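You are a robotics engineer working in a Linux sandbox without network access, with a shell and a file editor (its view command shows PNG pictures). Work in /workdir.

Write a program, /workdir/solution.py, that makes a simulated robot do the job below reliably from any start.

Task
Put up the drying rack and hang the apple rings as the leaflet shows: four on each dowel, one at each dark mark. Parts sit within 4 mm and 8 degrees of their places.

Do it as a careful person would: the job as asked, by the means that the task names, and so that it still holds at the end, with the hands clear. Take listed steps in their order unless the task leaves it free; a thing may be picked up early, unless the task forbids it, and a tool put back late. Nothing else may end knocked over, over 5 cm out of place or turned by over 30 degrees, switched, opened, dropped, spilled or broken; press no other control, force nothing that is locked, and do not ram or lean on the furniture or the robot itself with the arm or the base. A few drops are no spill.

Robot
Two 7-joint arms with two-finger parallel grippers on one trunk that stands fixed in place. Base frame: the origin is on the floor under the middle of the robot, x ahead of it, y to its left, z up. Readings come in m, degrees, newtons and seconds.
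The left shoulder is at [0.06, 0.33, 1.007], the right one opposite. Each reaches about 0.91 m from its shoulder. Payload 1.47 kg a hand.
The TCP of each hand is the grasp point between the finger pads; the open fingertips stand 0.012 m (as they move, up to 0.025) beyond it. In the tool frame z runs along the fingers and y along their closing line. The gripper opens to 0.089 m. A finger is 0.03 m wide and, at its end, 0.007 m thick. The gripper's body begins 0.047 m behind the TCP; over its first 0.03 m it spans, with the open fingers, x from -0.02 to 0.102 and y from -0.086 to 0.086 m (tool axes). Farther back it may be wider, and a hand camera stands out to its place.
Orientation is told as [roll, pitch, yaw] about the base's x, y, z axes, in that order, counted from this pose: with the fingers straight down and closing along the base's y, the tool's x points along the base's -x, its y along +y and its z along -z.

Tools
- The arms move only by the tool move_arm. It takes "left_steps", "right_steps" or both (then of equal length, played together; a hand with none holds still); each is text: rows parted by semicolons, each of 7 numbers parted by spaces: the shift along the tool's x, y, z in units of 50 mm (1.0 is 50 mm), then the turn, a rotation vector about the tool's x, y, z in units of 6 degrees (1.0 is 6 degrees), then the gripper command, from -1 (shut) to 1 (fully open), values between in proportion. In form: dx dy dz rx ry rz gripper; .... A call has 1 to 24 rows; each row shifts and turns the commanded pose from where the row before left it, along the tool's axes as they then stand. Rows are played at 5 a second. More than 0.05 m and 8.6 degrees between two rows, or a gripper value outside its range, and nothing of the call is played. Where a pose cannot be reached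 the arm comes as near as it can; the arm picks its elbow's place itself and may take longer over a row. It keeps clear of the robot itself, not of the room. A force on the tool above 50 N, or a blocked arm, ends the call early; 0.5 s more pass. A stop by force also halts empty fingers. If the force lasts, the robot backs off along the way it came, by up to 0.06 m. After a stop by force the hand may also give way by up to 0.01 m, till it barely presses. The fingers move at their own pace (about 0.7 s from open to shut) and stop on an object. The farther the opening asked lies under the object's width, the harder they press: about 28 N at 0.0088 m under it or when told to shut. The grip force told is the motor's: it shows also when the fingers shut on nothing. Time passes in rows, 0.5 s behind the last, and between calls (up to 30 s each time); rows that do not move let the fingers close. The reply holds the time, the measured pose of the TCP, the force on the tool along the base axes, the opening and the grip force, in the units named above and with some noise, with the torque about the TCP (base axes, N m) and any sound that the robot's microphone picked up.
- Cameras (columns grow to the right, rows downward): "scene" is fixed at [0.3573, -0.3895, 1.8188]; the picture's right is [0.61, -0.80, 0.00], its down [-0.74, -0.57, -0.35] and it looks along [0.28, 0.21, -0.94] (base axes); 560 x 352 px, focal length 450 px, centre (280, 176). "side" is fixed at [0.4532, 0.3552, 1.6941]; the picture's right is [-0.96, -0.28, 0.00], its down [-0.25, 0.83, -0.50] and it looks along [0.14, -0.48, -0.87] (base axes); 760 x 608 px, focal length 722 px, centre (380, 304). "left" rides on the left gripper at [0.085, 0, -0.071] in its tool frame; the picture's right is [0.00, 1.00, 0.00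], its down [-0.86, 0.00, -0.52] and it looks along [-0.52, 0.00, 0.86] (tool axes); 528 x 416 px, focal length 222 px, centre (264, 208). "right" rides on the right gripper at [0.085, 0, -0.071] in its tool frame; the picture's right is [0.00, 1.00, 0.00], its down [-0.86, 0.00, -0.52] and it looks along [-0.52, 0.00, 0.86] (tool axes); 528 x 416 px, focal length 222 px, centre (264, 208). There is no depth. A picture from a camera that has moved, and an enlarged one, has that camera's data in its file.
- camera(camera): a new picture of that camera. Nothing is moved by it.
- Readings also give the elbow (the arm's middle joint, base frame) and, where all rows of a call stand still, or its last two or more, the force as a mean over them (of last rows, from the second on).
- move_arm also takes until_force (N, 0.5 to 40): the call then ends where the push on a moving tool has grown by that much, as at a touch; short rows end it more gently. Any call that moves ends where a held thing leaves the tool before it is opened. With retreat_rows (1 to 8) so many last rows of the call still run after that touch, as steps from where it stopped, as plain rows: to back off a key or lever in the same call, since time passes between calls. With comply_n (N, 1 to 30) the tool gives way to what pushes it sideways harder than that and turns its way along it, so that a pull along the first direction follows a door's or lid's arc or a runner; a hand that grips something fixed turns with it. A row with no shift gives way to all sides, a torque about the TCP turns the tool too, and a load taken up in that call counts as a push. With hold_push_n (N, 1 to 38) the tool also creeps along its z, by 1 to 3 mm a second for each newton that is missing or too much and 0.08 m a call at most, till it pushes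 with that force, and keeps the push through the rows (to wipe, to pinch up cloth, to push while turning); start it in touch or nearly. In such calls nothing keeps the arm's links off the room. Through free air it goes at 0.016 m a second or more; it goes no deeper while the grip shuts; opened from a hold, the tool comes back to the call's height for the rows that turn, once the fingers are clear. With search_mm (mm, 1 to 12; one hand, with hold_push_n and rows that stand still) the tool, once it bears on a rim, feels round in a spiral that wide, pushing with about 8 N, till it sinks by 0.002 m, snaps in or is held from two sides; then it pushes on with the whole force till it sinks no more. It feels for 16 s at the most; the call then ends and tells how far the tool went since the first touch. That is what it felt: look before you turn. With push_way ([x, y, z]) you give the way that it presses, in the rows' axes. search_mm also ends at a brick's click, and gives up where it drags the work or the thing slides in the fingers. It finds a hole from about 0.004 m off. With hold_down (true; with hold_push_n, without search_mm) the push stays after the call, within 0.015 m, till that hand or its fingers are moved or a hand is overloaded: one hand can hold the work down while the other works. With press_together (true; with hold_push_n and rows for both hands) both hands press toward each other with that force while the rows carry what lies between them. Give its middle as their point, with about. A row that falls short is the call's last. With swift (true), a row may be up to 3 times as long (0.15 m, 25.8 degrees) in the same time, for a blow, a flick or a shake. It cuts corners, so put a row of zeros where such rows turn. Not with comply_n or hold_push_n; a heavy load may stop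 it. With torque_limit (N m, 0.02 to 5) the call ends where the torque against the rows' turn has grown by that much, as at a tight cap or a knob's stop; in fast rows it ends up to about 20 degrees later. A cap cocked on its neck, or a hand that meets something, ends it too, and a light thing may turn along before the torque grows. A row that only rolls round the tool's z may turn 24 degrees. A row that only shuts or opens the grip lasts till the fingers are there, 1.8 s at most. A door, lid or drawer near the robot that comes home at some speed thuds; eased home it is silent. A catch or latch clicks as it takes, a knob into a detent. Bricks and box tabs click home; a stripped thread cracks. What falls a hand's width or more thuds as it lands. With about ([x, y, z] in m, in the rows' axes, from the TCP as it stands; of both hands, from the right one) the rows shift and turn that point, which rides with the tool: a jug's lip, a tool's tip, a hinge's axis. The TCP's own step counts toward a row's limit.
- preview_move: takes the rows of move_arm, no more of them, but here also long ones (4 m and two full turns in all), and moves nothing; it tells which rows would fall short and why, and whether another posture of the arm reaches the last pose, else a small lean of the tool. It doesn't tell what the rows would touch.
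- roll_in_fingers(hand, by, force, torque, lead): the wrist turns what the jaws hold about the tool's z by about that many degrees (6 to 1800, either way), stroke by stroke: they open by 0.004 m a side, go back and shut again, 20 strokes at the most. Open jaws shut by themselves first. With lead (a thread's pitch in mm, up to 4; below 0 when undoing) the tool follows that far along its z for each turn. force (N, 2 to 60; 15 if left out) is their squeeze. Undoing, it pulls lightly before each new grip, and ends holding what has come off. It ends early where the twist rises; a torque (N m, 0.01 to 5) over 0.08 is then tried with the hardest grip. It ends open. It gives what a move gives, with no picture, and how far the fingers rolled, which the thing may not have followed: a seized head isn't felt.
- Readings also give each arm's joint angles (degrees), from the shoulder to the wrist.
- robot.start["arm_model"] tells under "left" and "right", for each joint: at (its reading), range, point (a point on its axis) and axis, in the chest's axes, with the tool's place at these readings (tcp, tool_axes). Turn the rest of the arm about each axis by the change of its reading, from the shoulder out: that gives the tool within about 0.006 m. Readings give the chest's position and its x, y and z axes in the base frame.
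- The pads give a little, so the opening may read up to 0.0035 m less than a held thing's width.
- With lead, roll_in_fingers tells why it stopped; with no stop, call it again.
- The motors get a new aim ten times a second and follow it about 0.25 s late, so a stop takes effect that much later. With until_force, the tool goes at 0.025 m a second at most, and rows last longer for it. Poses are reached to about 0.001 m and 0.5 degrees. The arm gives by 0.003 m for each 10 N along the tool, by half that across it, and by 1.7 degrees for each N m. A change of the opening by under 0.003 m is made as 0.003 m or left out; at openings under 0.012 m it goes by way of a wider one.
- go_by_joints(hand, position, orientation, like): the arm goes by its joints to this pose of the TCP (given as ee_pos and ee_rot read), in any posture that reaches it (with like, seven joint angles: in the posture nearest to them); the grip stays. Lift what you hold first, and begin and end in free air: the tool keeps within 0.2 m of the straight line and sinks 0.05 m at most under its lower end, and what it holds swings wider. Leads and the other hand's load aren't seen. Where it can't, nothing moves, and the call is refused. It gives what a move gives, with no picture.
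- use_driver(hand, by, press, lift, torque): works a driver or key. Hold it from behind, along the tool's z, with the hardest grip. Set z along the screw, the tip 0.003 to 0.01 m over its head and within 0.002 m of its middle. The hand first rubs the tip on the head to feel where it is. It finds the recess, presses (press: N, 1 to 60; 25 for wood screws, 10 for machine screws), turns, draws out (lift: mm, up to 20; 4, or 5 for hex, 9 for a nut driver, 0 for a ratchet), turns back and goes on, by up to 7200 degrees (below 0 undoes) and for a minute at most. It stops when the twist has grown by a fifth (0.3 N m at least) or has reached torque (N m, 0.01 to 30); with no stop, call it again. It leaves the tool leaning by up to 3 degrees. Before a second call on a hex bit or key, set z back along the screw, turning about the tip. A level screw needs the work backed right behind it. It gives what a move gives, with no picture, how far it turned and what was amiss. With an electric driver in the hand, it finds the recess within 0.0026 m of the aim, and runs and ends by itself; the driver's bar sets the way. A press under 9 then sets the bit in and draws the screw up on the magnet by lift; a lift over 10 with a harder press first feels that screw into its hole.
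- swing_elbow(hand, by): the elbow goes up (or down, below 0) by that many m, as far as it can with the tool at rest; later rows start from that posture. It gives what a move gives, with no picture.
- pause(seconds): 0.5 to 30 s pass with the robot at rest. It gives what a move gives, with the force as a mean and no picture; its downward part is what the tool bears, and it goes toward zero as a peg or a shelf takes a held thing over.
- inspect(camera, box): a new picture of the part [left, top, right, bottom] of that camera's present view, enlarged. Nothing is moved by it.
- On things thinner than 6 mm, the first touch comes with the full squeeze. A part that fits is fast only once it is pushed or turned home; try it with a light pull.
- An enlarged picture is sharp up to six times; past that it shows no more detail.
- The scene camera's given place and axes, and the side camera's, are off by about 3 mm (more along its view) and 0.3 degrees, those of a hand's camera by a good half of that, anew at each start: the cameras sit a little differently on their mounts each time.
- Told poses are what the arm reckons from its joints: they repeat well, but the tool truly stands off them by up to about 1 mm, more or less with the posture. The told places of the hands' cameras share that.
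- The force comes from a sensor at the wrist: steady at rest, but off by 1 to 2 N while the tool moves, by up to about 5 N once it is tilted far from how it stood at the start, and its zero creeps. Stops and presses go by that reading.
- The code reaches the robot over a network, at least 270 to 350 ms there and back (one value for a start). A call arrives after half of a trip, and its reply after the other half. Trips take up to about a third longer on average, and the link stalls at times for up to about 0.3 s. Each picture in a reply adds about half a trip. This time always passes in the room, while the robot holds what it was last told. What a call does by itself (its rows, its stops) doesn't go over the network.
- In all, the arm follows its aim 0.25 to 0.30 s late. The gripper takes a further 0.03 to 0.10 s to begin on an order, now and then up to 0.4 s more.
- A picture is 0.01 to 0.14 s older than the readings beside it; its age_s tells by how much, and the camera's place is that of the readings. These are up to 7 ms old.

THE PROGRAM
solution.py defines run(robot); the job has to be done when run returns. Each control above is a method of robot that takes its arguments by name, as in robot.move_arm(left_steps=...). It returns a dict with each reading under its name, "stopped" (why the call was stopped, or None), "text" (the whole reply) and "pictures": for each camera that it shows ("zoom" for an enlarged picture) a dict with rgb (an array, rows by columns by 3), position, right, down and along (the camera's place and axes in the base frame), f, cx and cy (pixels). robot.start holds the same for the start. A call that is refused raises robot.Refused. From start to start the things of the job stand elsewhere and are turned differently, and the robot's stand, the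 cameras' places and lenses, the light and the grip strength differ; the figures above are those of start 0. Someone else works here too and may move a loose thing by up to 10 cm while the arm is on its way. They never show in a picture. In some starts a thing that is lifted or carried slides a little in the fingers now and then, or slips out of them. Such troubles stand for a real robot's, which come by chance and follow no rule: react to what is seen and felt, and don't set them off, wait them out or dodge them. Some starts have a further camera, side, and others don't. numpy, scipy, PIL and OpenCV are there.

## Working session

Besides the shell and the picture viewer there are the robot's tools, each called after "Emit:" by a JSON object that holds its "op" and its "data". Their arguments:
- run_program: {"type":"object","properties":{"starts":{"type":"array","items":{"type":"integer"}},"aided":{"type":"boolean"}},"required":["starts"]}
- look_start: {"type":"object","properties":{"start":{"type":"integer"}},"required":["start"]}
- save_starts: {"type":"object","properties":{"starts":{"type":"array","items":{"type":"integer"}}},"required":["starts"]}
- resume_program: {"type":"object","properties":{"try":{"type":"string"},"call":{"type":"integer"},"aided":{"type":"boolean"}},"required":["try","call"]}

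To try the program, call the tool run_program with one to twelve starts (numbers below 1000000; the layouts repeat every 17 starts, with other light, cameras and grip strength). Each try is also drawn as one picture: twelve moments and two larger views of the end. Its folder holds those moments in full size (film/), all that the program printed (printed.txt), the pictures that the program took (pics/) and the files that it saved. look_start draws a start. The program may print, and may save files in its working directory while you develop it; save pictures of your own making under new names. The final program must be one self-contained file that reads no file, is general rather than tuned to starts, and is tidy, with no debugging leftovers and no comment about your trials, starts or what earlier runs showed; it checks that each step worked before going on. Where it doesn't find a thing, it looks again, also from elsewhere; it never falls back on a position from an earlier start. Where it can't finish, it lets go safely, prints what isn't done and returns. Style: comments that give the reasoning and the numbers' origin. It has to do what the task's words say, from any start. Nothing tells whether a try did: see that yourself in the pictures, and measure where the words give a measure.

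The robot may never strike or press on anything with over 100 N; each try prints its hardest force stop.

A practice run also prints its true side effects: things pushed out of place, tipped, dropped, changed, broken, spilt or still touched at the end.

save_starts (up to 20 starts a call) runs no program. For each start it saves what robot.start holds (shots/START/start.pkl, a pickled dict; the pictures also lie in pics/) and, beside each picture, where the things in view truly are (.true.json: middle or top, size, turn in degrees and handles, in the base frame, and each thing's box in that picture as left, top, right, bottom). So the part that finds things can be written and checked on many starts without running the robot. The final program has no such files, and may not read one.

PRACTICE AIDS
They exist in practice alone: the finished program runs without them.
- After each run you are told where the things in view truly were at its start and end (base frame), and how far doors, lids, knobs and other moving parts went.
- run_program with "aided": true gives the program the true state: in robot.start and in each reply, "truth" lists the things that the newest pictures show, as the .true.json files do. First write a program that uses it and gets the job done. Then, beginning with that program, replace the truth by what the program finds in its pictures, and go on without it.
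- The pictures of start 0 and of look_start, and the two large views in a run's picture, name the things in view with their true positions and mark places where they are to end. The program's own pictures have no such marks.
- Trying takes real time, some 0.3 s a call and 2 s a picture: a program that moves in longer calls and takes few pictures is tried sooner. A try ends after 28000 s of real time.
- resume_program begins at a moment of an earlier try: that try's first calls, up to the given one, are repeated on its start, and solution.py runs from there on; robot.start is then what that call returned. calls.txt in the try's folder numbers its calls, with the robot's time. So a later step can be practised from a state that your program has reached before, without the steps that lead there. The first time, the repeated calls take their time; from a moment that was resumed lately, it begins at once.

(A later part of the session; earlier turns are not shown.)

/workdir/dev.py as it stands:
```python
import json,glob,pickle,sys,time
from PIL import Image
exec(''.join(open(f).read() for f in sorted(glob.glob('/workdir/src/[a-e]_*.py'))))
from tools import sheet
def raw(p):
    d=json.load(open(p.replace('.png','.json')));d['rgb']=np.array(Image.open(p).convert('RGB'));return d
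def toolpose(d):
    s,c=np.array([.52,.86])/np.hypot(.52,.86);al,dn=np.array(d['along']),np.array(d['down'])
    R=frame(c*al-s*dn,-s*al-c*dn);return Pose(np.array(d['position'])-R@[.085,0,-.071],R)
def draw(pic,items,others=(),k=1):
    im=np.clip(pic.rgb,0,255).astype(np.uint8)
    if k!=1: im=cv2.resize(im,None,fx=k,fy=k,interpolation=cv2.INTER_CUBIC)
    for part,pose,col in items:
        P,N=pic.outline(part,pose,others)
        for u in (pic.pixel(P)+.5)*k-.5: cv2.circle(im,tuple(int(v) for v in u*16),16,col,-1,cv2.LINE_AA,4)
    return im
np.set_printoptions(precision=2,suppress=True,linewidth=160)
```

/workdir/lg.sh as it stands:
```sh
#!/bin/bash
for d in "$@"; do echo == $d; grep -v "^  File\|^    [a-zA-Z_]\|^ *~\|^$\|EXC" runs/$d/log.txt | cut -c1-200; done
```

```bash
cd /workdir; ./lg.sh 025_start54 | grep -v "look_closely\|guarded True\|hop " | sed -n 8,200p | cut -c1-175
```

```text
   50   grasp True 0.0179 28.3 J [35.0 13.0 -3.0 132.0 -70.0 23.0 105.0]
   51 > insert left 1 1
   58   m2 insert m Post ok 0.85 43 moved [-0.1 -0.2 -0.0] 0.2 err [-0.4 -0.2 -0.6] true -83.0 0 axis [-0.2 0.1 89.7]
   58   m3 find_base_again m Base ok 0.89 58 moved [0.1 0.7 0.3] 0.0 err [0.4 -0.9 0.3] true -84.0 0 axis [-6.5 83.5 0.0]
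   68   guarded False went [0.3 0.6 -20.2] left [-0.3 -0.3 -5.5] dF [-0.3 0.2 0.7] T [-2.0 9.0 -1.0] J [26.0 51.0 3.0 73.0 -42.0 33.0 66.0]
   71   m4 insert m Post ok 0.83 56 moved [0.1 -0.2 0.2] 0.7 err [-0.7 -0.4 -0.5] true -83.0 0 axis [0.2 0.3 89.7]
   71 > set_post -1 1
   84   grasp True 0.0179 28.2 J [39.0 24.0 -4.0 114.0 -53.0 38.0 107.0]
   85 > insert left -1 1
   89   m7 insert m Post ok 0.84 43 moved [0.2 -0.1 -0.3] 0.4 err [-1.3 -0.6 -0.5] true -84.0 0 axis [-0.3 -0.0 89.7]
   89   m8 find_base_again m Base ok 0.95 19 moved [-0.0 -0.2 -0.0] 0.0 err [-0.6 -1.1 0.3] true -84.0 0 axis [-6.5 83.5 0.0]
   94   guarded False went [1.0 -0.3 -20.5] left [-0.8 -0.0 -5.8] dF [-0.2 0.3 0.4] T [-2.0 12.0 -2.0] J [31.0 39.0 1.0 92.0 -48.0 29.0 77.0]
   97   m9 insert m Post ok 0.84 56 moved [-0.0 -0.1 -0.1] 0.4 err [-0.3 -0.1 -0.8] true -84.0 0 axis [0.3 0.3 89.6]
   97 > set_post 1 -1
  113   grasp True 0.0179 28.3 J [8.0 11.0 2.0 133.0 -53.0 26.0 92.0]
  114 > insert right 1 -1
  119   m12 insert m Post ok 0.87 49 moved [-0.1 -0.0 -0.3] 0.1 err [-1.2 -0.0 0.1] true -84.0 0 axis [-0.3 -0.0 89.7]
  119   m13 find_base_again m Base ok 0.93 74 moved [-0.3 0.9 0.2] 0.1 err [-0.9 0.8 0.5] true -84.0 0 axis [-6.4 83.6 0.0]
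  128   guarded False went [-0.5 0.0 -20.3] left [-0.1 0.3 -5.7] dF [0.1 -0.1 0.6] T [-7.0 -14.0 -1.0] J [-4.0 43.0 16.0 88.0 -28.0 24.0 22.0]
  132   m14 insert m Post ok 0.81 63 moved [-0.1 -0.3 -0.2] 0.1 err [-0.5 0.5 0.3] true -84.0 0 axis [0.1 0.1 89.9]
  132 > set_post -1 -1
  142   grasp True 0.0179 28.3 J [2.0 12.0 -5.0 136.0 -50.0 8.0 63.0]
  143 > insert right -1 -1
  147   m17 insert m Post ok 0.88 49 moved [-0.1 0.1 0.0] 0.1 err [-0.5 -0.2 -1.3] true -84.0 1 axis [0.2 -0.4 89.6]
  147   m18 find_base_again m Base ok 0.92 27 moved [0.4 -0.0 -0.2] 0.4 err [-0.5 0.8 0.3] true -84.0 0 axis [-6.0 84.0 0.0]
  156   guarded False went [0.1 0.4 -20.7] left [-0.4 -0.0 -5.8] dF [-0.2 0.1 0.2] T [-8.0 -13.0 -1.0] J [-2.0 30.0 12.0 110.0 -27.0 14.0 25.0]
  159   m19 insert m Post ok 0.75 63 moved [0.0 -0.2 -0.1] 0.4 err [-1.3 0.2 -0.8] true -84.0 0 axis [0.1 0.1 89.9]
  159 > take_dowel right 1
  176   grasp True 0.0082 28.1 J [9.0 43.0 -15.0 91.0 -135.0 -44.0 61.0]
  188 > take_ring left 1 -0.063
  207   grasp True 0.0562 4.3 J [23.0 41.0 1.0 126.0 12.0 -40.0 -4.0]
  211 > thread left 1 -0.063
  221   m24 thread m Ring ok 0.85 132 moved [0.2 -0.0 0.0] 2.6 err [0.1 0.3 0.4] true -177.0 82 axis [-7.5 80.6 5.7]
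  221   m25 present m Dowel ok 0.83 72 moved [-0.2 -1.2 0.1] 0.1 err [-1.2 0.6 0.3] true -84.0 48 axis [-6.3 83.7 0.1]
  236   m26 look_at_hung_ring m Ring ok 0.78 127 moved [1.7 -0.2 0.5] 7.1 err [0.0 0.5 0.6] true 177.0 90 axis [1.4 88.6 -0.1]
  236   m27 present m Dowel ok 0.85 146 moved [1.0 0.5 -0.1] 0.5 err [0.1 -0.0 -0.1] true -84.0 49 axis [-6.1 83.9 0.4]
  238 > take_ring left 1 -0.021
  254   grasp True 0.0562 5.1 J [-14.0 54.0 33.0 91.0 -154.0 18.0 129.0]
  258 > thread left 1 -0.021
  268   m30 thread m Ring ok 0.88 133 moved [0.2 0.0 -0.0] 2.6 err [0.2 0.0 0.4] true 5.0 82 axis [-7.8 79.9 6.4]
  268   m31 present m Dowel ok 0.86 56 moved [-0.8 -0.5 0.0] 0.6 err [-0.6 0.4 -0.1] true -84.0 50 axis [-5.5 84.4 -0.5]
  281   m32 look_at_hung_ring m Ring ok 0.82 127 moved [1.3 -1.6 -0.1] 4.0 err [-0.2 -0.8 -0.3] true 1.0 89 axis [-2.5 86.9 1.8]
  281   m33 present m Dowel ok 0.93 113 moved [1.5 -0.8 -0.7] 0.3 err [0.8 -1.2 -1.0] true -84.0 49 axis [-6.4 83.6 -0.1]
  283 > take_ring left 1 0.021
  297   grasp True 0.0562 6.0 J [9.0 43.0 0.0 131.0 -6.0 -51.0 1.0]
  301 > thread left 1 0.021
  312   m36 thread m Ring ok 0.83 135 moved [0.2 0.0 0.1] 1.5 err [-0.1 1.0 0.8] true 6.0 90 axis [-6.7 83.1 -1.6]
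  312   m37 present m Dowel ok 0.87 33 moved [0.0 -0.2 0.1] 0.1 err [0.5 -1.2 -0.7] true -85.0 50 axis [-5.9 84.1 -0.0]
  327   m38 look_at_hung_ring m Ring ok 0.81 128 moved [0.5 -1.5 0.9] 0.8 err [-0.1 -0.9 0.3] true 5.0 90 axis [-5.6 84.3 1.0]
  327   m39 present m Dowel ok 0.86 96 moved [0.7 -0.5 -0.1] 0.2 err [1.2 -1.8 -0.9] true -85.0 50 axis [-5.9 84.1 0.5]
  329 > take_ring left 1 0.063
  343   grasp True 0.0554 2.8 J [-23.0 55.0 37.0 100.0 23.0 -16.0 -49.0]
  348 > thread left 1 0.063
  358   m42 thread m Ring ok 0.88 130 moved [-0.1 -0.0 0.3] 1.4 err [-0.7 0.2 0.5] true -174.0 90 axis [-5.7 84.0 -1.6]
  358   m43 present m Dowel ok 0.80 36 moved [-1.1 -2.2 0.3] 0.5 err [0.1 -4.0 -0.3] true -85.0 51 axis [-5.6 84.4 -0.4]
  369   m44 look_at_hung_ring m Ring ok 0.91 128 moved [0.9 -0.9 0.3] 0.7 err [0.2 -0.0 0.4] true -175.0 90 axis [-5.5 84.5 0.3]
  369   m45 present m Dowel ok 0.79 71 moved [1.4 -3.1 -0.5] 0.1 err [1.4 -6.9 -1.4] true -84.0 51 axis [-6.1 83.9 -0.0]
  371 > lay right 1
  376   m46 find_base_again m Base ok 0.81 83 moved [-0.6 -2.0 -0.5] 0.5 err [-1.1 -1.2 -0.1] true -84.0 0 axis [-6.5 83.5 0.0]
  376   m47 present m Dowel ok 0.68 119 moved [-0.8 -2.5 0.2] 0.3 err [0.9 -9.3 -0.6] true -84.0 51 axis [-6.0 84.0 -0.4]
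  386   guarded False went [0.8 0.0 0.0] left [-1.4 -0.6 -16.5] dF [3.5 1.1 -21.9] T [-18.0 -17.0 -33.0] J [-4.0 54.0 -2.0 99.0 -42.0 -51.0 -63.0]
  387 TROUBLE the dowel does not go into the forks @ step work_on_row
the dowel does not go into the forks
  387 > recover
  389 > survey list
  398   stock 2 5 missing [] gone []
  398     thing Dowel old [767.0 -121.1 873.3] z [-0.9 -0.1 0.5] err [-0.0 -10.1 -0.7] -84.0 51
  398     thing Ring old [760.0 -59.5 867.6] z [-0.1 1.0 0.0] err [0.0 -6.5 -1.4] -176.0 89
  398     thing Ring old [769.5 -143.7 867.3] z [-0.0 1.0 0.0] err [0.5 -10.7 -0.7] 4.0 89
  398     thing Ring old [656.1 -332.5 766.9] z [0.0 -0.0 1.0] err [1.1 1.5 6.9] -53.0 0
  398     thing Ring old [755.9 -306.0 762.6] z [-0.0 0.2 1.0] err [0.9 -4.0 2.6] -89.0 0
  398     thing Ring old [764.8 -101.8 867.4] z [-0.1 1.0 0.0] err [0.8 -9.8 -1.6] 6.0 89
  398     thing Ring old [774.0 -184.1 867.1] z [0.0 1.0 0.0] err [1.0 -9.1 -0.9] 178.0 89
  398     thing Ring old [916.3 -425.1 754.5] z [0.0 0.0 1.0] err [0.3 -0.1 0.5] -8.0 0
  398     thing Mat old [705.0 170.5 753.0] z [0.0 0.0 1.0] err [-6.0 518.5 0.0] -89.0 0
  398 > lay right 1
  405   m48 find_base_again m Base ok 0.82 75 moved [-0.7 0.2 -0.0] 0.0 err [-0.4 -0.8 -0.2] true -84.0 0 axis [-6.5 83.5 0.0]
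  405   m49 present m Dowel ok 0.61 123 moved [1.2 -1.7 0.2] 0.4 err [1.1 -11.7 -0.6] true -84.0 52 axis [-6.0 84.0 0.2]
  414   guarded False went [0.7 -0.1 0.2] left [-1.2 -0.3 -16.7] dF [1.3 1.0 -21.0] T [-19.0 -14.0 -32.0] J [-4.0 55.0 -2.0 98.0 -42.0 -51.0 -63.0]
  416 TROUBLE the dowel does not go into the forks @ step work_on_row
the dowel does not go into the forks
  416 > recover
  418 > survey list
  426   stock 3 5 missing [] gone []
  426     thing Dowel old [767.3 -120.1 872.4] z [-0.9 -0.1 0.5] err [1.3 -11.1 -0.6] -84.0 52
  426     thing Ring old [760.3 -58.5 866.5] z [-0.1 1.0 0.0] err [0.3 -7.5 -0.5] -176.0 89
  426     thing Ring old [769.9 -142.7 866.5] z [-0.1 1.0 0.0] err [0.9 -11.7 -0.5] 5.0 89
  426     thing Ring old [655.0 -330.9 769.5] z [0.0 0.0 1.0] err [-0.0 3.1 9.5] -53.0 0
  426     thing Ring old [755.7 -305.8 764.2] z [-0.0 0.2 1.0] err [0.7 -3.8 4.2] -89.0 0
  426     thing Ring old [765.1 -100.9 866.5] z [-0.1 1.0 0.0] err [1.1 -10.9 -0.5] 6.0 90
  426     thing Ring old [774.4 -183.1 866.5] z [0.0 1.0 -0.0] err [2.4 -10.1 -0.5] 178.0 90
  426     thing Ring old [915.1 -423.8 759.2] z [0.0 0.0 1.0] err [-0.9 1.2 5.2] -8.0 0
  426     thing Mat old [704.9 170.7 753.0] z [0.0 0.0 1.0] err [-6.1 518.7 0.0] -89.0 0
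  426 > lay right 1
  432   m50 find_base_again m Base ok 0.79 81 moved [-1.2 -0.1 0.3] 0.2 err [-0.8 -1.9 0.1] true -84.0 0 axis [-6.7 83.3 0.0]
  432   m51 present m Dowel ok 0.61 121 moved [0.2 -1.9 -0.2] 0.2 err [1.5 -12.9 -0.6] true -84.0 52 axis [-6.4 83.6 -0.1]
  442   guarded False went [0.3 0.2 0.8] left [-1.5 -0.1 -18.0] dF [3.9 2.0 -24.3] T [-16.0 -17.0 -29.0] J [-4.0 55.0 -2.0 98.0 -43.0 -51.0 -62.0]
  444 TROUBLE the dowel does not go into the forks @ step work_on_row
the dowel does not go into the forks
  444 > recover
  445 > survey list
  454   stock 4 5 missing [] gone []
  454     thing Dowel old [767.2 -121.0 872.1] z [-0.9 -0.1 0.5] err [1.2 -13.0 -0.9] -83.0 53
  454     thing Ring old [759.9 -59.4 866.3] z [-0.1 1.0 0.0] err [0.9 -10.4 -0.7] -175.0 89
  454     thing Ring old [769.9 -143.5 866.2] z [-0.1 1.0 0.0] err [0.9 -14.5 -0.8] 6.0 89
  454     thing Ring old [656.0 -332.0 768.3] z [0.0 0.1 1.0] err [1.0 2.0 8.3] -53.0 0
  454     thing Ring old [755.8 -305.9 762.6] z [-0.0 0.1 1.0] err [0.8 -3.9 2.6] -89.0 0
  454     thing Ring old [764.9 -101.7 866.2] z [-0.1 1.0 0.0] err [1.9 -12.7 -0.8] 7.0 89
  454     thing Ring old [774.7 -183.9 866.2] z [0.0 1.0 -0.0] err [1.7 -12.9 0.2] 178.0 90
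  454     thing Ring old [915.8 -424.3 758.6] z [-0.0 -0.0 1.0] err [-0.2 0.7 4.6] -8.0 0
  454     thing Mat old [704.7 170.6 753.0] z [0.0 0.0 1.0] err [-6.3 518.6 0.0] -89.0 0
  454 > lay right 1
  460   m52 find_base_again m Base ok 0.82 72 moved [-0.5 0.0 0.3] 0.1 err [-0.1 -1.8 0.4] true -84.0 0 axis [-6.6 83.4 0.0]
  460   m53 present m Dowel FAIL 0.52 124 moved [1.0 -3.4 -0.2] 0.1 err [2.3 -17.3 -1.1] true -83.0 53 axis [-6.8 83.2 0.2]
  460   m54 present s Dowel FAIL 0.56 122 moved [0.6 0.4 -0.6] 0.2 err [1.9 -13.5 -1.5] true -83.0 53 axis [-6.7 83.3 -0.1]
  460 TROUBLE the dowel sits badly in the fingers @ step work_on_row present
the dowel sits badly in the fingers
  460 > recover
  467 > survey list
  475   stock 5 5 missing [] gone []
  475     thing Dowel old [766.8 -119.9 871.8] z [-0.9 -0.1 0.5] err [0.8 -11.9 -1.2] -83.0 53
  475     thing Ring old [759.4 -58.3 866.0] z [-0.1 1.0 0.0] err [0.4 -9.3 -1.0] -175.0 89
  475     thing Ring old [769.6 -142.4 865.9] z [-0.1 1.0 0.0] err [0.6 -13.4 -1.1] 6.0 89
  475     thing Ring old [655.9 -335.7 763.1] z [-0.0 0.1 1.0] err [0.9 -1.7 3.1] -53.0 0
  475     thing Ring old [764.5 -100.6 865.9] z [-0.1 1.0 0.0] err [1.5 -11.6 -1.1] 6.0 89
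  475     thing Ring old [774.4 -182.8 865.9] z [0.0 1.0 -0.0] err [1.4 -11.8 -0.1] 178.0 90
  475     thing Ring old [915.6 -423.6 759.3] z [0.0 0.0 1.0] err [-0.4 1.4 5.3] -8.0 0
  475     thing Mat old [704.7 170.6 753.0] z [0.0 0.0 1.0] err [-6.3 518.6 0.0] -89.0 0
  475 > lay right 1
  480   m55 find_base_again m Base ok 0.76 74 moved [-0.4 -0.8 0.0] 0.2 err [-0.1 -2.1 0.4] true -84.0 0 axis [-6.5 83.5 0.0]
  480   m56 present m Dowel FAIL 0.49 115 moved [1.3 -3.6 -0.4] 0.1 err [2.1 -17.1 -1.3] true -83.0 53 axis [-6.7 83.3 0.2]
  480   m57 present s Dowel FAIL 0.57 121 moved [0.8 0.0 -0.0] 0.3 err [1.6 -13.4 -0.9] true -83.0 53 axis [-6.8 83.2 0.4]
  480 TROUBLE the dowel sits badly in the fingers @ step work_on_row present
the dowel sits badly in the fingers
  480 > recover
  487 > survey list
  497   stock 6 5 missing [] gone []
  497     thing Dowel old [767.3 -120.2 872.4] z [-0.9 -0.1 0.5] err [1.3 -12.2 -0.6] -83.0 54
  497     thing Ring old [760.0 -58.6 866.6] z [-0.1 1.0 0.0] err [1.0 -9.6 -0.4] -174.0 89
  497     thing Ring old [770.0 -142.7 866.5] z [-0.1 1.0 0.0] err [1.0 -13.7 -0.5] 6.0 89
  497     thing Ring old [656.9 -331.8 769.7] z [0.0 0.1 1.0] err [1.9 2.2 9.7] -53.0 0
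  497     thing Ring old [756.5 -307.1 762.1] z [-0.0 0.2 1.0] err [1.5 -5.1 2.1] -89.0 0
  497     thing Ring old [765.0 -100.9 866.5] z [-0.1 1.0 0.0] err [2.0 -11.9 -0.5] 6.0 89
  497     thing Ring old [774.8 -183.1 866.5] z [0.0 1.0 -0.0] err [1.8 -12.1 0.5] 178.0 90
  497     thing Ring old [917.0 -426.7 754.5] z [0.0 -0.0 1.0] err [1.0 -1.7 0.5] -8.0 0
  497     thing Mat old [705.0 170.5 753.0] z [0.0 0.0 1.0] err [-6.0 518.5 0.0] -89.0 0
  497 > lay right 1
  503   m58 find_base_again m Base ok 0.86 75 moved [-0.9 0.1 -0.3] 0.1 err [-0.3 -2.1 0.1] true -84.0 0 axis [-6.7 83.3 0.0]
  503   m59 present m Dowel FAIL 0.55 126 moved [0.6 -3.3 -0.4] 0.2 err [1.9 -16.7 -1.0] true -83.0 54 axis [-6.8 83.2 -0.1]
  503   m60 present s Dowel FAIL 0.58 120 moved [0.1 0.4 -0.2] 0.0 err [1.3 -13.0 -0.8] true -83.0 54 axis [-6.8 83.2 0.0]
  503 TROUBLE the dowel sits badly in the fingers @ step work_on_row present
the dowel sits badly in the fingers
  503 > recover
  510 > survey list
  518   stock 7 5 missing [] gone []
  518     thing Dowel old [767.2 -120.6 872.1] z [-0.9 -0.1 0.5] err [1.2 -13.6 0.1] -83.0 54
  518     thing Ring old [759.9 -59.0 866.3] z [-0.1 1.0 0.0] err [0.9 -10.0 0.3] -174.0 90
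  518     thing Ring old [769.9 -143.1 866.2] z [-0.1 1.0 0.0] err [0.9 -14.1 0.2] 6.0 90
  518     thing Ring old [655.6 -331.2 769.8] z [0.0 0.1 1.0] err [0.6 2.8 9.8] -53.0 0
  518     thing Ring old [755.6 -306.0 763.3] z [-0.0 0.2 1.0] err [0.6 -4.0 3.3] -89.0 0
  518     thing Ring old [764.9 -101.3 866.2] z [-0.1 1.0 0.0] err [1.9 -13.3 0.2] 6.0 90
  518     thing Ring old [774.7 -183.5 866.2] z [0.0 1.0 -0.0] err [1.7 -12.5 0.2] 178.0 90
  518     thing Ring old [915.9 -424.7 758.5] z [-0.0 -0.0 1.0] err [-0.1 0.3 4.5] -8.0 0
  518     thing Mat old [705.0 170.3 753.0] z [0.0 0.0 1.0] err [-6.0 518.3 0.0] -89.0 0
  518 > lay right 1
  524   m61 find_base_again m Base ok 0.81 70 moved [-0.5 0.4 0.3] 0.2 err [0.0 -1.6 0.4] true -84.0 0 axis [-6.4 83.6 0.0]
  524   m62 present m Dowel FAIL 0.52 127 moved [1.1 -3.5 -0.6] 0.1 err [2.3 -16.9 -0.7] true -83.0 54 axis [-6.7 83.3 -0.0]
  524   m63 present s Dowel FAIL 0.58 120 moved [0.8 -0.0 -0.6] 0.1 err [1.9 -13.4 -0.7] true -83.0 54 axis [-6.7 83.3 -0.0]
  524 TROUBLE the dowel sits badly in the fingers @ step work_on_row present
the dowel sits badly in the fingers
  524 > finish
  534 > lay right 1
  539   m64 find_base_again m Base ok 0.82 78 moved [-0.2 -0.3 -0.5] 0.2 err [-0.2 -1.9 -0.1] true -84.0 0 axis [-6.7 83.3 0.0]
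  539   m65 present m Dowel FAIL 0.52 127 moved [0.9 -3.4 -0.7] 0.2 err [1.9 -16.5 -0.5] true -83.0 54 axis [-6.7 83.3 -0.1]
  539   m66 present s Dowel FAIL 0.56 120 moved [0.4 0.4 -0.7] 0.3 err [1.5 -12.8 -0.6] true -83.0 54 axis [-6.6 83.3 -0.3]
  539 TROUBLE the dowel sits badly in the fingers @ finish present
  546   guarded False went [0.7 -0.4 -21.8] left [-0.7 0.4 -98.2] dF [0.4 -0.2 1.3] T [-15.0 -16.0 -25.0] J [-4.0 55.0 -2.0 98.0 -43.0 -51.0 -62.0]
not done: the far dowel is not in its forks; the near dowel is not in its forks
  556 finished
END forked [-38.1 -104.6 38] y0 t0 [38.1 -106.6 39] y0 t3 [-38.3 104.6 38] y0 t0 [37.3 105.7 38] y1 t0
END wooden [-170.7 21 8] y-12 t11 [46.7 -24 45] y5 t33
END apple [-56.8 -320.8 0] y10 t0 [-96.3 -218.1 0] y31 t0 [6.5 -196.8 0] y-5 t0 [50 -50.5 36] y32 t53 [48.5 -36.3 38] y-14 t62 [50.7 -81.8 37] y22 t61 [51.7 -62.8 34] y39 t49 
```

```bash
cd /workdir; python fits.py 025_start54:39,43,45,47; diff <(grep -n -A22 "def measure_load" src_021/f_hand.py) /dev/null | head -40; grep -n -A25 "def present" src_021/g_job.py
```

```text
1,23d0
< 157:    def measure_load(self, part, pictures, play, reach=0.004, starts=()):
< 158-        if not self.world.measure(part, pictures, play, reach, starts=starts):
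< 159-            return False
< 160-        self.carry(part)
< 161-        return True
< 162-
< 163-    def calibrate(self):
< 164-        """Find how the camera really sits on its mount, from where it sees the fingertips."""
< 165-        self.open(0.058)
< 166-        picture = self.look(self.pose.at([[0.015, s * 0.036, 0.02] for s in (-1, 1)]))
< 167-        tips = Fingertips(self.pose, self.gap)
< 168-        picture.hands = []
< 169-        starts = [tips.pose.shifted(np.array([a, 0, b]) @ picture.axes)
< 170-                  for a in (-0.003, -0.0015, 0, 0.0015, 0.003) for b in (-0.003, 0, 0.003)]
< 171-        pose, support, _ = best_fit(tips, [picture], [0.003, 0.003, 0.003, 0, 0, 0], 0.003, (), starts)
< 172-        if support > 0.8:
< 173-            self.mount = self.mount.shifted(-tips.pose.local(pose.p))
< 174-        return support > 0.8
< 175-
< 176-    # -- planning
< 177-
< 178-    def skin(self, gap, load):
< 179-        key = round(gap, 3)
225:    def present(self, holder, row, pictures=()):
226-        """See how the dowel sits in the fingers, where it can slide and swing, and hold it level over its forks."""
227-        dowel = holder.held
228-        swung = [dowel.pose.turned(turn(holder.pose.R[:, 1], a), holder.pose.p) for a in (-4, -2, 2, 4)]
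229-        if not holder.measure_load(dowel, [holder.look_at(dowel), *pictures], [0.003, 0.003, 0.003, 1.5, 0, 1.5], 0.006, swung):
230-            raise Trouble('the dowel sits badly in the fingers')
231-        station = self.holding_at(holder, holder.load[dowel], self.over_bed(holder, row, self.RAISED))
232-        if norm(dowel.pose.at([[0, s * DOWEL_HALF, 0] for s in (-1, 1)])
233-                - (station * holder.load[dowel]).at([[0, s * DOWEL_HALF, 0] for s in (-1, 1)])).max() > 0.0015:
234-            holder.travel(station, pace=0.008)
235-
236-    # -- rings
237-
238-    def ring_grips(self, hand, ring):
239-        """Across the ring, with the pads' lowest corner just past its middle and 1.5 mm above its
240-        underside. The steep tilt lets the dowel pass the camera later on."""
241-        up = pointing(ring.pose.R[:, 2], Z)
242-        for heading, tilt, sunk in itertools.product(range(-75, 76, 15), (57, 52, 46), (0.003, 0.001)):
243-            R = frame(up, X) @ leaning(heading, tilt)
244-            ahead = unit(R[:, 2] - up * (R[:, 2] @ up))
245-            grip = placing([-0.015, 0, fingertip(2 * RING_R)], R, ring.pose.p + 0.0015 * ahead - sunk * up)
246-            yield abs(heading + 15 * hand.side) / 20 + (57 - tilt) / 3 + 4 * (sunk < 0.003), [grip.shifted(0.06 * Z), grip]
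247-
248-    def take_ring(self, hand, row, mark):
249-        world = self.world
250-        loose = sorted((r for r in world.rings if not r.fitted),
```

View /workdir/pics/f.png

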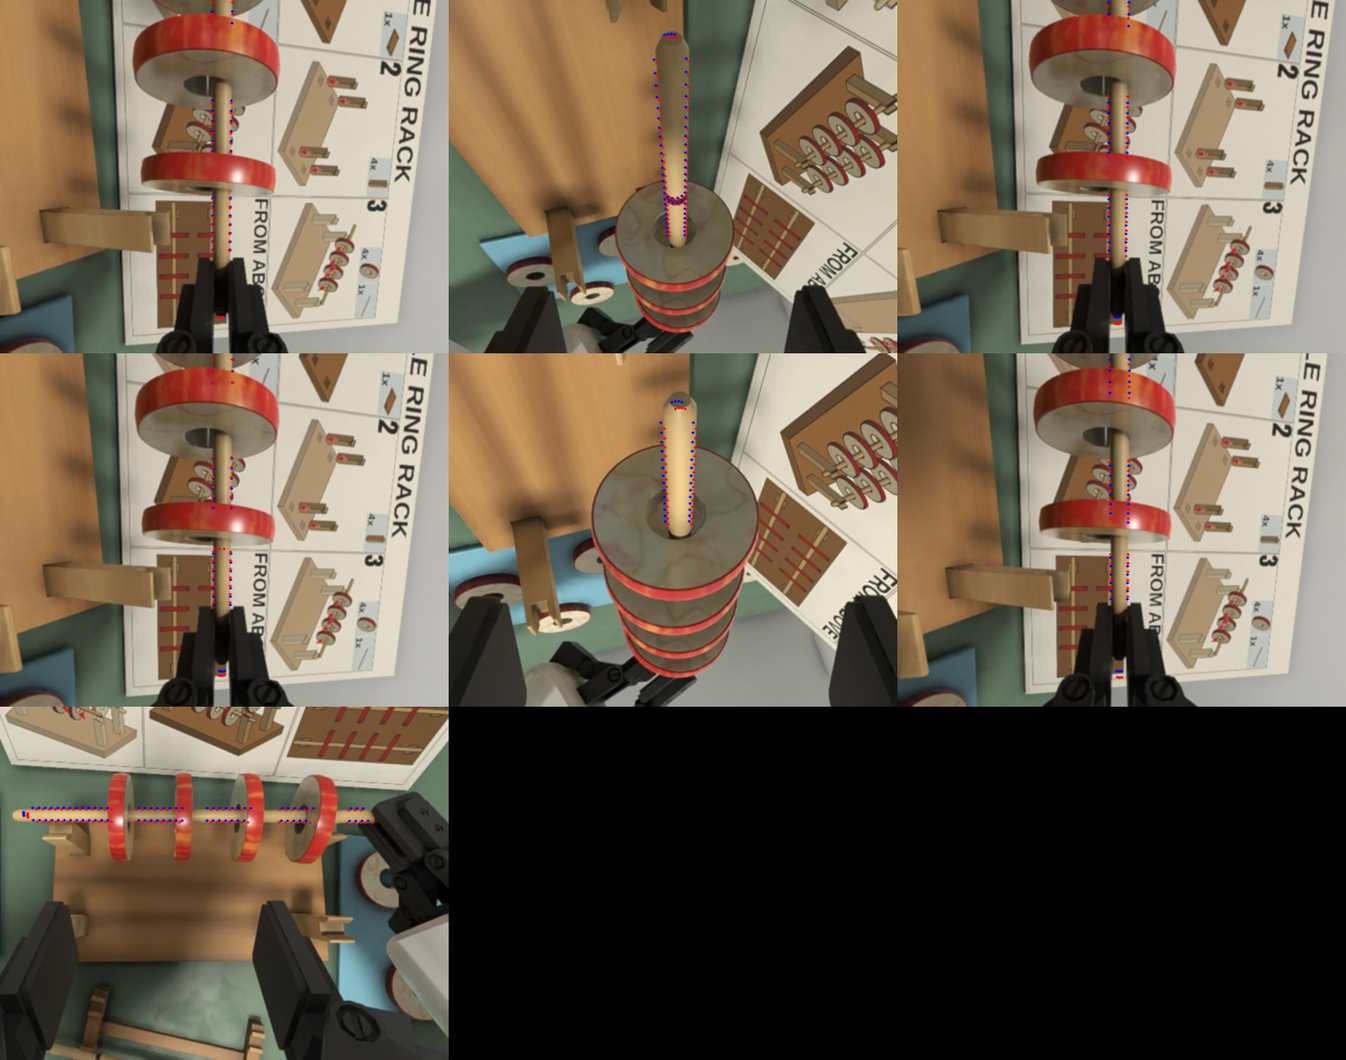

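```bash
cd /workdir; awk '$0 ~ /hold_push/ {print NR}' runs/025_start51/calls.txt; grep -n -B2 -A3 "hold_push" runs/025_start51/calls.txt | cut -c1-330 | head -30; grep -n -A22 "def insert" src_021/g_job.py;  grep -n -A6 "def find_base_again" src_021/g_job.py
```

```text
136:    def insert(self, hand, row, side):
137-        world, post = self.world, hand.held
138-
139-        def tool(height):
140-            return self.seated_tool(hand.load[post], world.base.seat(row, side)).shifted(height * Z)
141-        hand.travel(tool(SOCKET_DEEP + 0.012), then=[tool(0)], pace=0.02)
142-        for _ in range(3):
143-            seat = world.base.seat(row, side)
144-            picture = hand.look(np.vstack([post.block().skin(0.05), seat.at([[0.05, -0.05, -0.03], [-0.03, 0.05, -0.03]])]))
145-            if not hand.measure_load(post, [picture], [0.002, 0.0003, 0.001, 0.2, 2, 0.2]):
146-                raise Trouble('the post sits badly in the fingers')
147-            self.find_base_again([picture])
148-            hand.move(tool(SOCKET_DEEP + 0.005), pace=0.01)
149-            hand.settle(tool(SOCKET_DEEP + 0.005))
150-            hand.move(tool(-0.006), pace=0.003, guard=5)
151-            if post.pose.p[2] - seat.p[2] < SOCKET_DEEP / 2:
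152-                break
153-            hand.move(tool(SOCKET_DEEP + 0.012), pace=0.01)
154-        else:
155-            raise Trouble('the post does not go in')
156-        hand.release(0.028)
157-        post.pose = world.base.seat(row, side)
158-        post.fitted, self.seated[row, side] = True, post
78:    def find_base_again(self, pictures):
79-        world = self.world
80-        if world.in_sight(world.base, pictures) and not world.measure(world.base, pictures, [0.003, 0.003, 0.0005, 0, 0, 1]):
81-            raise Trouble('the base is not where it was')
82-
83-    # -- posts
84-
```

```bash
cd /workdir; ./lg.sh 025_start55 | grep -v "look_closely\|guarded True\|hop \|thing " | awk '$1>500 || /TROUBLE|guarded|>/' | cut -c1-200 | sed -n 1,100p
```

```text
== 025_start55
   12 > survey list
   30 > set_post 1 1
   46 > insert left 1 1
   58   guarded False went [0.3 0.1 -6.8] left [-0.1 0.0 -18.8] dF [-0.5 0.7 0.3] T [2.0 8.0 1.0] J [18.0 46.0 8.0 77.0 -31.0 34.0 46.0]
   69   guarded False went [0.4 -0.3 -20.9] left [-0.4 0.3 -5.1] dF [0.0 0.3 0.9] T [6.0 9.0 3.0] J [18.0 48.0 8.0 78.0 -31.0 33.0 47.0]
   73 > set_post -1 1
   87 > insert left -1 1
  102   guarded False went [0.9 0.8 -20.5] left [-0.3 -0.2 -5.6] dF [-0.1 -0.2 0.8] T [2.0 6.0 4.0] J [45.0 36.0 -21.0 101.0 -6.0 21.0 38.0]
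  105 > set_post 1 -1
  124 > insert right 1 -1
  139   guarded False went [0.3 0.0 -7.1] left [-0.3 0.1 -18.6] dF [-0.6 0.6 0.3] T [-4.0 4.0 -2.0] J [34.0 43.0 -23.0 89.0 16.0 25.0 6.0]
  149   guarded False went [0.7 0.2 -7.5] left [-0.6 -0.1 -18.5] dF [0.0 0.0 -0.1] T [-8.0 5.0 -3.0] J [34.0 43.0 -23.0 88.0 16.0 25.0 6.0]
  152 TROUBLE the right arm was stopped: stopped in row 2 (right hand): it sank and bears again, or is held from two sides; the commanded pose is now the measured one @ set_post insert feel_down check
the right arm was stopped: stopped in row 2 (right hand): it sank and bears again, or is held from two sides; the commanded pose is now the measured one
  152 > recover
  158 > survey list
  177 > set_post -1 -1
  193 > insert right -1 -1
  208   guarded False went [0.4 0.4 -20.4] left [-0.2 -0.8 -5.6] dF [-0.3 -0.5 0.2] T [-7.0 2.0 -1.0] J [7.0 30.0 8.0 108.0 -33.0 18.0 41.0]
  211 > take_dowel right 1
  239 > take_ring left 1 -0.063
  257 > thread left 1 -0.063
  288 > take_ring left 1 -0.021
  306 > thread left 1 -0.021
  337 > take_ring left 1 0.021
  356 > thread left 1 0.021
  358 TROUBLE the left hand lost what it held @ thread go_low move check
the left hand lost what it held
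  358 > recover
  365 > survey list
  375 > take_ring left 1 0.021
  391 > thread left 1 0.021
  418 > take_ring left 1 0.063
  437 > thread left 1 0.063
  461 > lay right 1
  475   guarded False went [0.3 0.4 -10.4] left [-0.4 -0.4 -2.1] dF [0.4 0.0 1.5] T [-14.0 15.0 -5.0] J [6.0 53.0 -3.0 106.0 -25.0 -53.0 -71.0]
  478 > true_row right 1
  478 > shift_dowel right 1 0
  500   guarded False went [0.5 -1.3 0.1] left [-0.6 0.8 -3.0] dF [-0.4 1.0 -4.6] T [-9.0 12.0 -1.0] J [6.0 53.0 -4.0 106.0 -24.0 -53.0 -71.0]
  503   m59 find_base_again m Base ok 0.80 111 moved [-0.1 0.1 -0.3] 0.0 err [-2.1 -0.4 -1.8] true -88.0 0 axis [-2.1 87.9 0.0]
  503   m60 inspect_row m Dowel ok 0.84 79 moved [0.2 -2.0 0.2] 0.1 err [-1.9 -0.8 -1.6] true -88.0 57 axis [-2.0 88.0 0.0]
  503   m61 inspect_row m Ring ok 0.81 128 moved [-0.1 -2.1 -0.0] 3.3 err [-1.9 -0.0 -1.5] true 179.0 90 axis [1.3 88.7 0.2]
  503   m62 inspect_row m Ring ok 0.80 119 moved [-0.2 -2.1 -0.0] 2.7 err [-1.2 -0.8 -1.5] true 4.0 90 axis [-4.6 85.4 -0.1]
  503   m63 inspect_row m Ring ok 0.84 47 moved [0.1 -2.3 0.0] 6.8 err [-1.6 -0.6 -1.5] true 175.0 90 axis [4.8 85.2 0.1]
  503   m64 inspect_row m Ring ok 0.87 115 moved [-0.3 -2.0 -0.0] 6.9 err [-1.4 -0.5 -1.5] true 175.0 89 axis [4.8 85.1 0.9]
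  503 > shift_dowel right 1 0
  510   grasp True 0.0081 27.5 J [6.0 53.0 -4.0 106.0 -24.0 -54.0 -71.0]
  517   m65 find_base_again m Base ok 0.81 113 moved [-0.0 0.1 -0.1] 0.0 err [-2.2 -0.4 -1.9] true -88.0 0 axis [-2.1 87.9 0.0]
  517   m66 inspect_row m Dowel ok 0.80 79 moved [0.1 -2.2 0.2] 0.2 err [-2.1 0.1 -1.7] true -88.0 56 axis [-1.9 88.1 0.0]
  517   m67 inspect_row m Ring ok 0.83 128 moved [0.0 -2.1 -0.0] 3.0 err [-1.9 -0.1 -1.6] true 179.0 90 axis [1.1 88.9 0.4]
  517   m68 inspect_row m Ring ok 0.80 119 moved [-0.3 -2.2 -0.1] 2.7 err [-1.4 -0.9 -1.6] true 4.0 90 axis [-4.6 85.4 -0.0]
  517   m69 inspect_row m Ring ok 0.82 47 moved [0.0 -2.2 0.0] 7.0 err [-0.8 -0.8 -1.6] true 175.0 90 axis [5.0 85.0 -0.1]
  517   m70 inspect_row m Ring ok 0.88 115 moved [-0.4 -2.2 -0.1] 5.8 err [-1.6 -0.6 -1.6] true 176.0 89 axis [3.8 86.2 0.7]
  517 > shift_dowel right 1 0
  533   grasp True 0.0081 28.2 J [6.0 53.0 -4.0 106.0 -24.0 -53.0 -71.0]
  544   m71 find_base_again m Base ok 0.82 113 moved [0.0 0.0 -0.0] 0.0 err [-2.2 -0.3 -1.9] true -88.0 0 axis [-2.1 87.9 0.0]
  544   m72 inspect_row m Dowel ok 0.86 87 moved [0.1 -0.3 0.2] 0.2 err [-1.1 -0.1 -1.7] true -88.0 56 axis [-1.9 88.1 0.0]
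  544   m73 inspect_row m Ring ok 0.82 127 moved [0.0 -0.2 -0.0] 1.9 err [-2.0 -0.2 -1.6] true 180.0 90 axis [-0.1 89.7 0.3]
  544   m74 inspect_row m Ring ok 0.84 120 moved [-0.3 -0.2 -0.0] 2.7 err [-1.5 -0.1 -1.7] true 4.0 90 axis [-4.6 85.4 -0.0]
  544   m75 inspect_row m Ring ok 0.84 47 moved [-0.1 -0.3 0.0] 6.9 err [-0.9 0.0 -1.6] true 175.0 90 axis [5.0 85.0 -0.2]
  544   m76 inspect_row m Ring ok 0.87 115 moved [-0.4 -0.2 -0.0] 5.0 err [-1.6 0.2 -1.7] true 177.0 89 axis [3.0 86.9 0.7]
  544   errors 1 [-0.2] [-2.3 -8.2 -1.0 -0.8] [2.1 2.5 7.2 5.2] 4
  544   errors 1 [-0.2] [-2.3 -8.2 -1.0 -0.8] [2.1 2.5 7.2 5.2] 4
  544 > move_hung_ring left Dowel Ring ndarray
  557   grasp True 0.0083 19.1 J [28.0 46.0 -0.0 78.0 -26.0 33.0 49.0]
  564 > move_hung_ring left Dowel Ring ndarray
  572   grasp True 0.0083 20.5 J [31.0 51.0 -0.0 68.0 -26.0 38.0 50.0]
  580 > move_hung_ring right Dowel Ring ndarray
  592   grasp True 0.0083 19.0 J [25.0 40.0 -5.0 89.0 -17.0 24.0 34.0]
  602 > move_hung_ring right Dowel Ring ndarray
  609   grasp True 0.0083 20.4 J [22.0 38.0 -5.0 93.0 -16.0 21.0 31.0]
  619 > take_dowel left -1
  633   grasp True 0.0081 28.1 J [19.0 23.0 8.0 126.0 39.0 17.0 -102.0]
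  649 > take_ring right -1 -0.063
  662   grasp True 0.0549 4.6 J [-0.0 51.0 2.0 111.0 -19.0 -39.0 6.0]
  666 > thread right -1 -0.063
  677   m81 thread m Ring ok 0.86 128 moved [-0.0 0.0 0.0] 0.7 err [-0.5 1.3 1.2] true -178.0 86 axis [1.3 -85.7 4.1]
  677   m82 present m Dowel ok 0.90 72 moved [1.1 -0.2 0.4] 0.5 err [-0.9 -0.2 -0.5] true -88.0 48 axis [-2.5 87.4 -0.6]
  693   m83 look_at_hung_ring m Ring ok 0.70 128 moved [1.3 4.9 1.0] 16.6 err [-0.6 1.6 0.5] true 165.0 92 axis [14.5 75.4 1.6]
  693   m84 present m Dowel ok 0.64 155 moved [3.4 0.6 -0.9] 1.4 err [-0.3 0.3 0.3] true -86.0 51 axis [-3.4 86.6 0.3]
  695 > take_ring right -1 -0.021
  712   grasp True 0.0556 3.8 J [26.0 31.0 -19.0 121.0 159.0 30.0 -157.0]
  716 > thread right -1 -0.021
  729   m87 thread m Ring ok 0.92 130 moved [-0.4 -0.0 -0.1] 2.0 err [-0.9 2.8 1.3] true -178.0 82 axis [1.2 -80.1 9.8]
  729   m88 present m Dowel ok 0.92 61 moved [-0.4 -0.4 -0.9] 0.8 err [-1.4 0.7 -0.9] true -88.0 52 axis [-2.2 87.7 0.8]
  742   m89 look_at_hung_ring m Ring ok 0.67 127 moved [1.2 -1.1 0.4] 5.0 err [-0.5 1.6 0.5] true -173.0 91 axis [-7.1 82.9 0.7]
  742   m90 present m Dowel ok 0.85 120 moved [0.9 0.2 0.1] 0.4 err [0.0 0.9 0.2] true -88.0 51 axis [-2.5 87.5 -0.3]
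  744 > take_ring right -1 0.021
  747 ! right the right forearm leant on something, up to 8 N
  751 ! right the right forearm leant on something, up to 36 N
  752 > recover
  752 ! left the right forearm leant on something, up to 30 N
  754 > survey list
  754 ! right the right forearm leant on something, up to 28 N
  763   stock 4 5 missing [] gone []
  763 > take_ring right -1 0.021
  766 ! right the right forearm leant on something, up to 48 N
  770 > recover
  776 > survey list
```

```bash
cd /workdir; ./lg.sh 025_start55 | awk '$1>=239 && $1<=480' | grep -v "guarded True" | cut -c1-190; ls runs/025_start55 runs/025_start55/film; awk -F'[ :]+' '1' runs/025_start55/calls.txt | sed -n '485,510p' | cut -c1-260
```

```text
  239 > take_ring left 1 -0.063
  248   m25 look_closely s Ring ok 0.95 150 moved [1.7 -0.2 -0.8] 0.6 err [-1.0 0.0 -0.3] true 86.0 0 axis [0.6 -0.1 89.4]
  248   m26 look_closely s Ring ok 0.96 150 moved [-0.1 0.0 -0.2] 2.3 err [-1.1 0.1 0.3] true 86.0 0 axis [2.2 -0.6 87.7]
  254   grasp True 0.0556 3.8 J [13.0 48.0 2.0 110.0 1.0 -30.0 -2.0]
  257 > thread left 1 -0.063
  268   m27 thread m Ring ok 0.80 130 moved [0.1 -0.0 0.1] 6.1 err [-0.6 1.3 -0.7] true 178.0 78 axis [1.1 83.3 6.6]
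  268   m28 present m Dowel ok 0.76 72 moved [-1.4 -0.1 0.6] 0.2 err [-0.2 -0.1 0.3] true -88.0 49 axis [-2.1 87.9 0.2]
  286   m29 look_at_hung_ring m Ring ok 0.85 123 moved [-0.2 -2.1 -1.5] 11.2 err [-1.1 -0.3 -0.3] true 169.0 87 axis [9.6 80.4 0.9]
  286   m30 present m Dowel ok 0.69 148 moved [-2.0 -0.9 0.8] 0.3 err [-1.6 -1.1 1.9] true -89.0 50 axis [-1.8 88.2 0.3]
  288 > take_ring left 1 -0.021
  296   m31 look_closely s Ring ok 0.96 150 moved [0.9 -0.4 -2.7] 2.9 err [-1.3 -0.4 0.1] true -103.0 0 axis [3.7 -0.8 86.2]
  296   m32 look_closely s Ring ok 0.84 150 moved [0.1 0.5 -0.1] 3.6 err [-1.2 0.1 2.3] true -103.0 0 axis [6.3 -3.4 82.8]
  303   grasp True 0.0559 8.4 J [15.0 37.0 -4.0 132.0 -2.0 -40.0 1.0]
  306 > thread left 1 -0.021
  317   m33 thread m Ring ok 0.64 133 moved [0.6 0.0 -0.4] 8.6 err [-1.4 4.0 0.1] true 3.0 80 axis [-2.3 84.7 -4.8]
  317   m34 present m Dowel ok 0.79 60 moved [1.4 0.7 -0.6] 0.3 err [-0.3 -0.5 1.2] true -89.0 50 axis [-2.0 88.0 -0.2]
  335   m35 look_at_hung_ring m Ring ok 0.79 124 moved [-0.4 -6.9 -0.7] 1.7 err [-0.7 0.8 0.1] true 4.0 90 axis [-3.5 86.4 -0.8]
  335   m36 present m Dowel ok 0.82 128 moved [0.3 1.2 -0.4] 0.9 err [-0.8 0.9 0.3] true -89.0 50 axis [-1.3 88.6 -0.4]
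  337 > take_ring left 1 0.021
  339   swing failed left [746.4 296.0 841.7] [28.7 48.6 -6.5 58.0 25.5 51.4 98.9]
  345   m37 look_closely s Ring ok 0.95 150 moved [0.8 -0.8 -1.2] 1.2 err [-1.9 -0.9 -0.7] true 20.0 0 axis [1.2 -0.4 88.8]
  345   m38 look_closely s Ring ok 0.97 150 moved [-0.1 0.0 -0.3] 3.6 err [-2.0 -0.8 0.2] true 20.0 0 axis [3.3 -1.5 86.4]
  351   grasp True 0.0559 9.2 J [-9.0 49.0 7.0 110.0 -22.0 -32.0 3.0]
  356 > thread left 1 0.021
  356 ! left stopped in row 8 (left hand): the held thing left the tool; the commanded pose is now the measured one
  358 TROUBLE the left hand lost what it held @ thread go_low move check
  358 > recover
  365 > survey list
  372   hop left True [40.0 0.0 0.0 117.0 -35.0 40.0 63.0] [-8.0 0.0 8.0 -0.0 -0.0 0.0 -0.0]
  375   stock 3 5 missing [] gone []
  375     thing Ring new [714.4 156.2 760.5] z [-0.0 0.0 1.0] err [-1.6 -0.8 0.5] 27.0 0
  375 > take_ring left 1 0.021
  382   m39 look_closely s Ring ok 0.95 150 moved [0.3 0.2 -1.1] 1.0 err [-1.3 -0.5 -0.6] true 27.0 0 axis [0.8 -0.5 89.0]
  382   m40 look_closely s Ring ok 0.95 150 moved [-0.1 0.0 -0.2] 2.6 err [-1.5 -0.5 0.3] true 27.0 0 axis [2.2 -1.4 87.4]
  388   grasp True 0.0551 4.5 J [16.0 49.0 -1.0 116.0 1.0 -42.0 0.0]
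  391 > thread left 1 0.021
  402   m41 thread m Ring ok 0.86 128 moved [-0.0 -0.0 -0.5] 4.0 err [-1.3 -0.0 -0.4] true -178.0 90 axis [-3.0 85.0 -4.0]
  402   m42 present m Dowel ok 0.82 35 moved [0.7 -0.6 0.0] 0.3 err [0.2 0.5 0.9] true -88.0 51 axis [-1.5 88.5 0.1]
  416   m43 look_at_hung_ring m Ring ok 0.78 124 moved [-1.1 -1.3 -1.8] 6.1 err [-0.6 -0.8 -1.2] true 175.0 90 axis [4.1 85.9 -0.1]
  416   m44 present m Dowel ok 0.87 102 moved [-1.6 0.8 0.2] 0.4 err [-1.5 1.3 0.6] true -88.0 51 axis [-2.2 87.8 -0.4]
  418 > take_ring left 1 0.063
  426   m45 look_closely s Ring ok 0.94 150 moved [1.4 -0.9 -0.5] 0.4 err [-0.9 -0.9 -0.0] true 79.0 0 axis [0.4 -0.3 89.6]
  426   m46 look_closely s Ring ok 0.93 150 moved [-0.1 0.0 -0.1] 1.3 err [-1.0 -0.9 0.4] true 79.0 0 axis [1.1 -0.7 88.7]
  432   grasp True 0.0559 7.4 J [-10.0 42.0 -1.0 133.0 -26.0 -53.0 3.0]
  437 > thread left 1 0.063
  448   m47 thread m Ring ok 0.81 131 moved [-0.0 -0.0 0.1] 3.9 err [-0.8 0.4 0.1] true -177.0 90 axis [-2.0 85.4 -4.2]
  448   m48 present m Dowel ok 0.87 35 moved [1.2 -0.6 -0.1] 0.3 err [-0.3 -0.2 0.2] true -88.0 51 axis [-2.1 87.9 0.2]
  458   m49 look_at_hung_ring m Ring ok 0.84 124 moved [-0.0 -1.4 -1.6] 6.2 err [-0.7 -0.5 -1.2] true 176.0 88 axis [4.1 85.8 0.8]
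  458   m50 present m Dowel ok 0.86 66 moved [1.3 -2.4 -0.3] 1.3 err [0.9 -2.6 0.8] true -88.0 51 axis [-3.3 86.6 0.8]
  461 > lay right 1
  463   m51 find_base_again m Base ok 0.85 73 moved [-0.0 -1.4 -1.8] 0.1 err [-1.9 -0.4 -0.7] true -88.0 0 axis [-2.1 87.9 0.0]
  463   m52 present m Dowel ok 0.73 144 moved [-2.8 3.1 0.7] 1.2 err [-1.8 0.9 0.8] true -89.0 52 axis [-1.5 88.4 -0.6]
  475   guarded False went [0.3 0.4 -10.4] left [-0.4 -0.4 -2.1] dF [0.4 0.0 1.5] T [-14.0 15.0 -5.0] J [6.0 53.0 -3.0 106.0 -25.0 -53.0 -71.0]
  478 > true_row right 1
  478   m53 find_base_again m Base ok 0.85 106 moved [-0.1 -0.1 -0.8] 0.0 err [-2.0 -0.5 -1.5] true -88.0 0 axis [-2.2 87.8 0.0]
  478   m54 inspect_row m Dowel ok 0.90 80 moved [1.1 -1.8 0.0] 0.1 err [-1.4 -0.9 -1.5] true -88.0 57 axis [-2.0 88.0 0.0]
  478   m55 inspect_row m Ring ok 0.84 130 moved [-0.1 -1.8 -0.0] 4.5 err [-1.2 0.1 -1.4] true 177.0 90 axis [2.5 87.5 0.5]
  478   m56 inspect_row m Ring ok 0.81 123 moved [-0.4 -2.8 -0.0] 2.4 err [-1.9 -0.8 -1.4] true 4.0 90 axis [-4.4 85.6 0.1]
  478   m57 inspect_row m Ring ok 0.86 47 moved [0.1 -1.0 0.0] 6.1 err [-1.0 -0.4 -1.3] true 175.0 90 axis [4.1 85.9 0.2]
  478   m58 inspect_row m Ring ok 0.85 112 moved [-0.1 -1.0 -0.0] 5.5 err [-1.7 -0.6 -1.4] true 176.0 90 axis [3.4 86.5 0.3]
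  478 > shift_dowel right 1 0
runs/025_start55:
calls.txt
film
film.png
fits.pkl
log.txt
pics
printed.txt
solution.py
stock.pkl

runs/025_start55/film:
00_0s.png
01_36s.png
02_75s.png
03_109s.png
04_155s.png
05_221s.png
06_313s.png
07_432s.png
08_592s.png
09_694s.png
10_811s.png
11_901s.png
485 790.4 s go_by_joints
486 791.9 s move_arm
487 794.7 s move_arm
488 796.0 s move_arm
489 796.4 s camera
490 796.9 s camera
491 799.3 s go_by_joints
492 799.6 s camera
493 801.6 s go_by_joints
494 802.0 s camera
495 804.5 s go_by_joints
496 804.9 s camera
497 807.8 s move_arm
498 811.4 s go_by_joints
499 812.9 s move_arm
500 815.9 s move_arm
501 817.1 s move_arm
502 817.5 s camera
503 818.0 s camera
504 820.2 s go_by_joints
505 820.7 s camera
506 822.7 s go_by_joints
507 823.0 s camera
508 825.5 s go_by_joints
509 825.9 s camera
510 828.7 s move_arm
```

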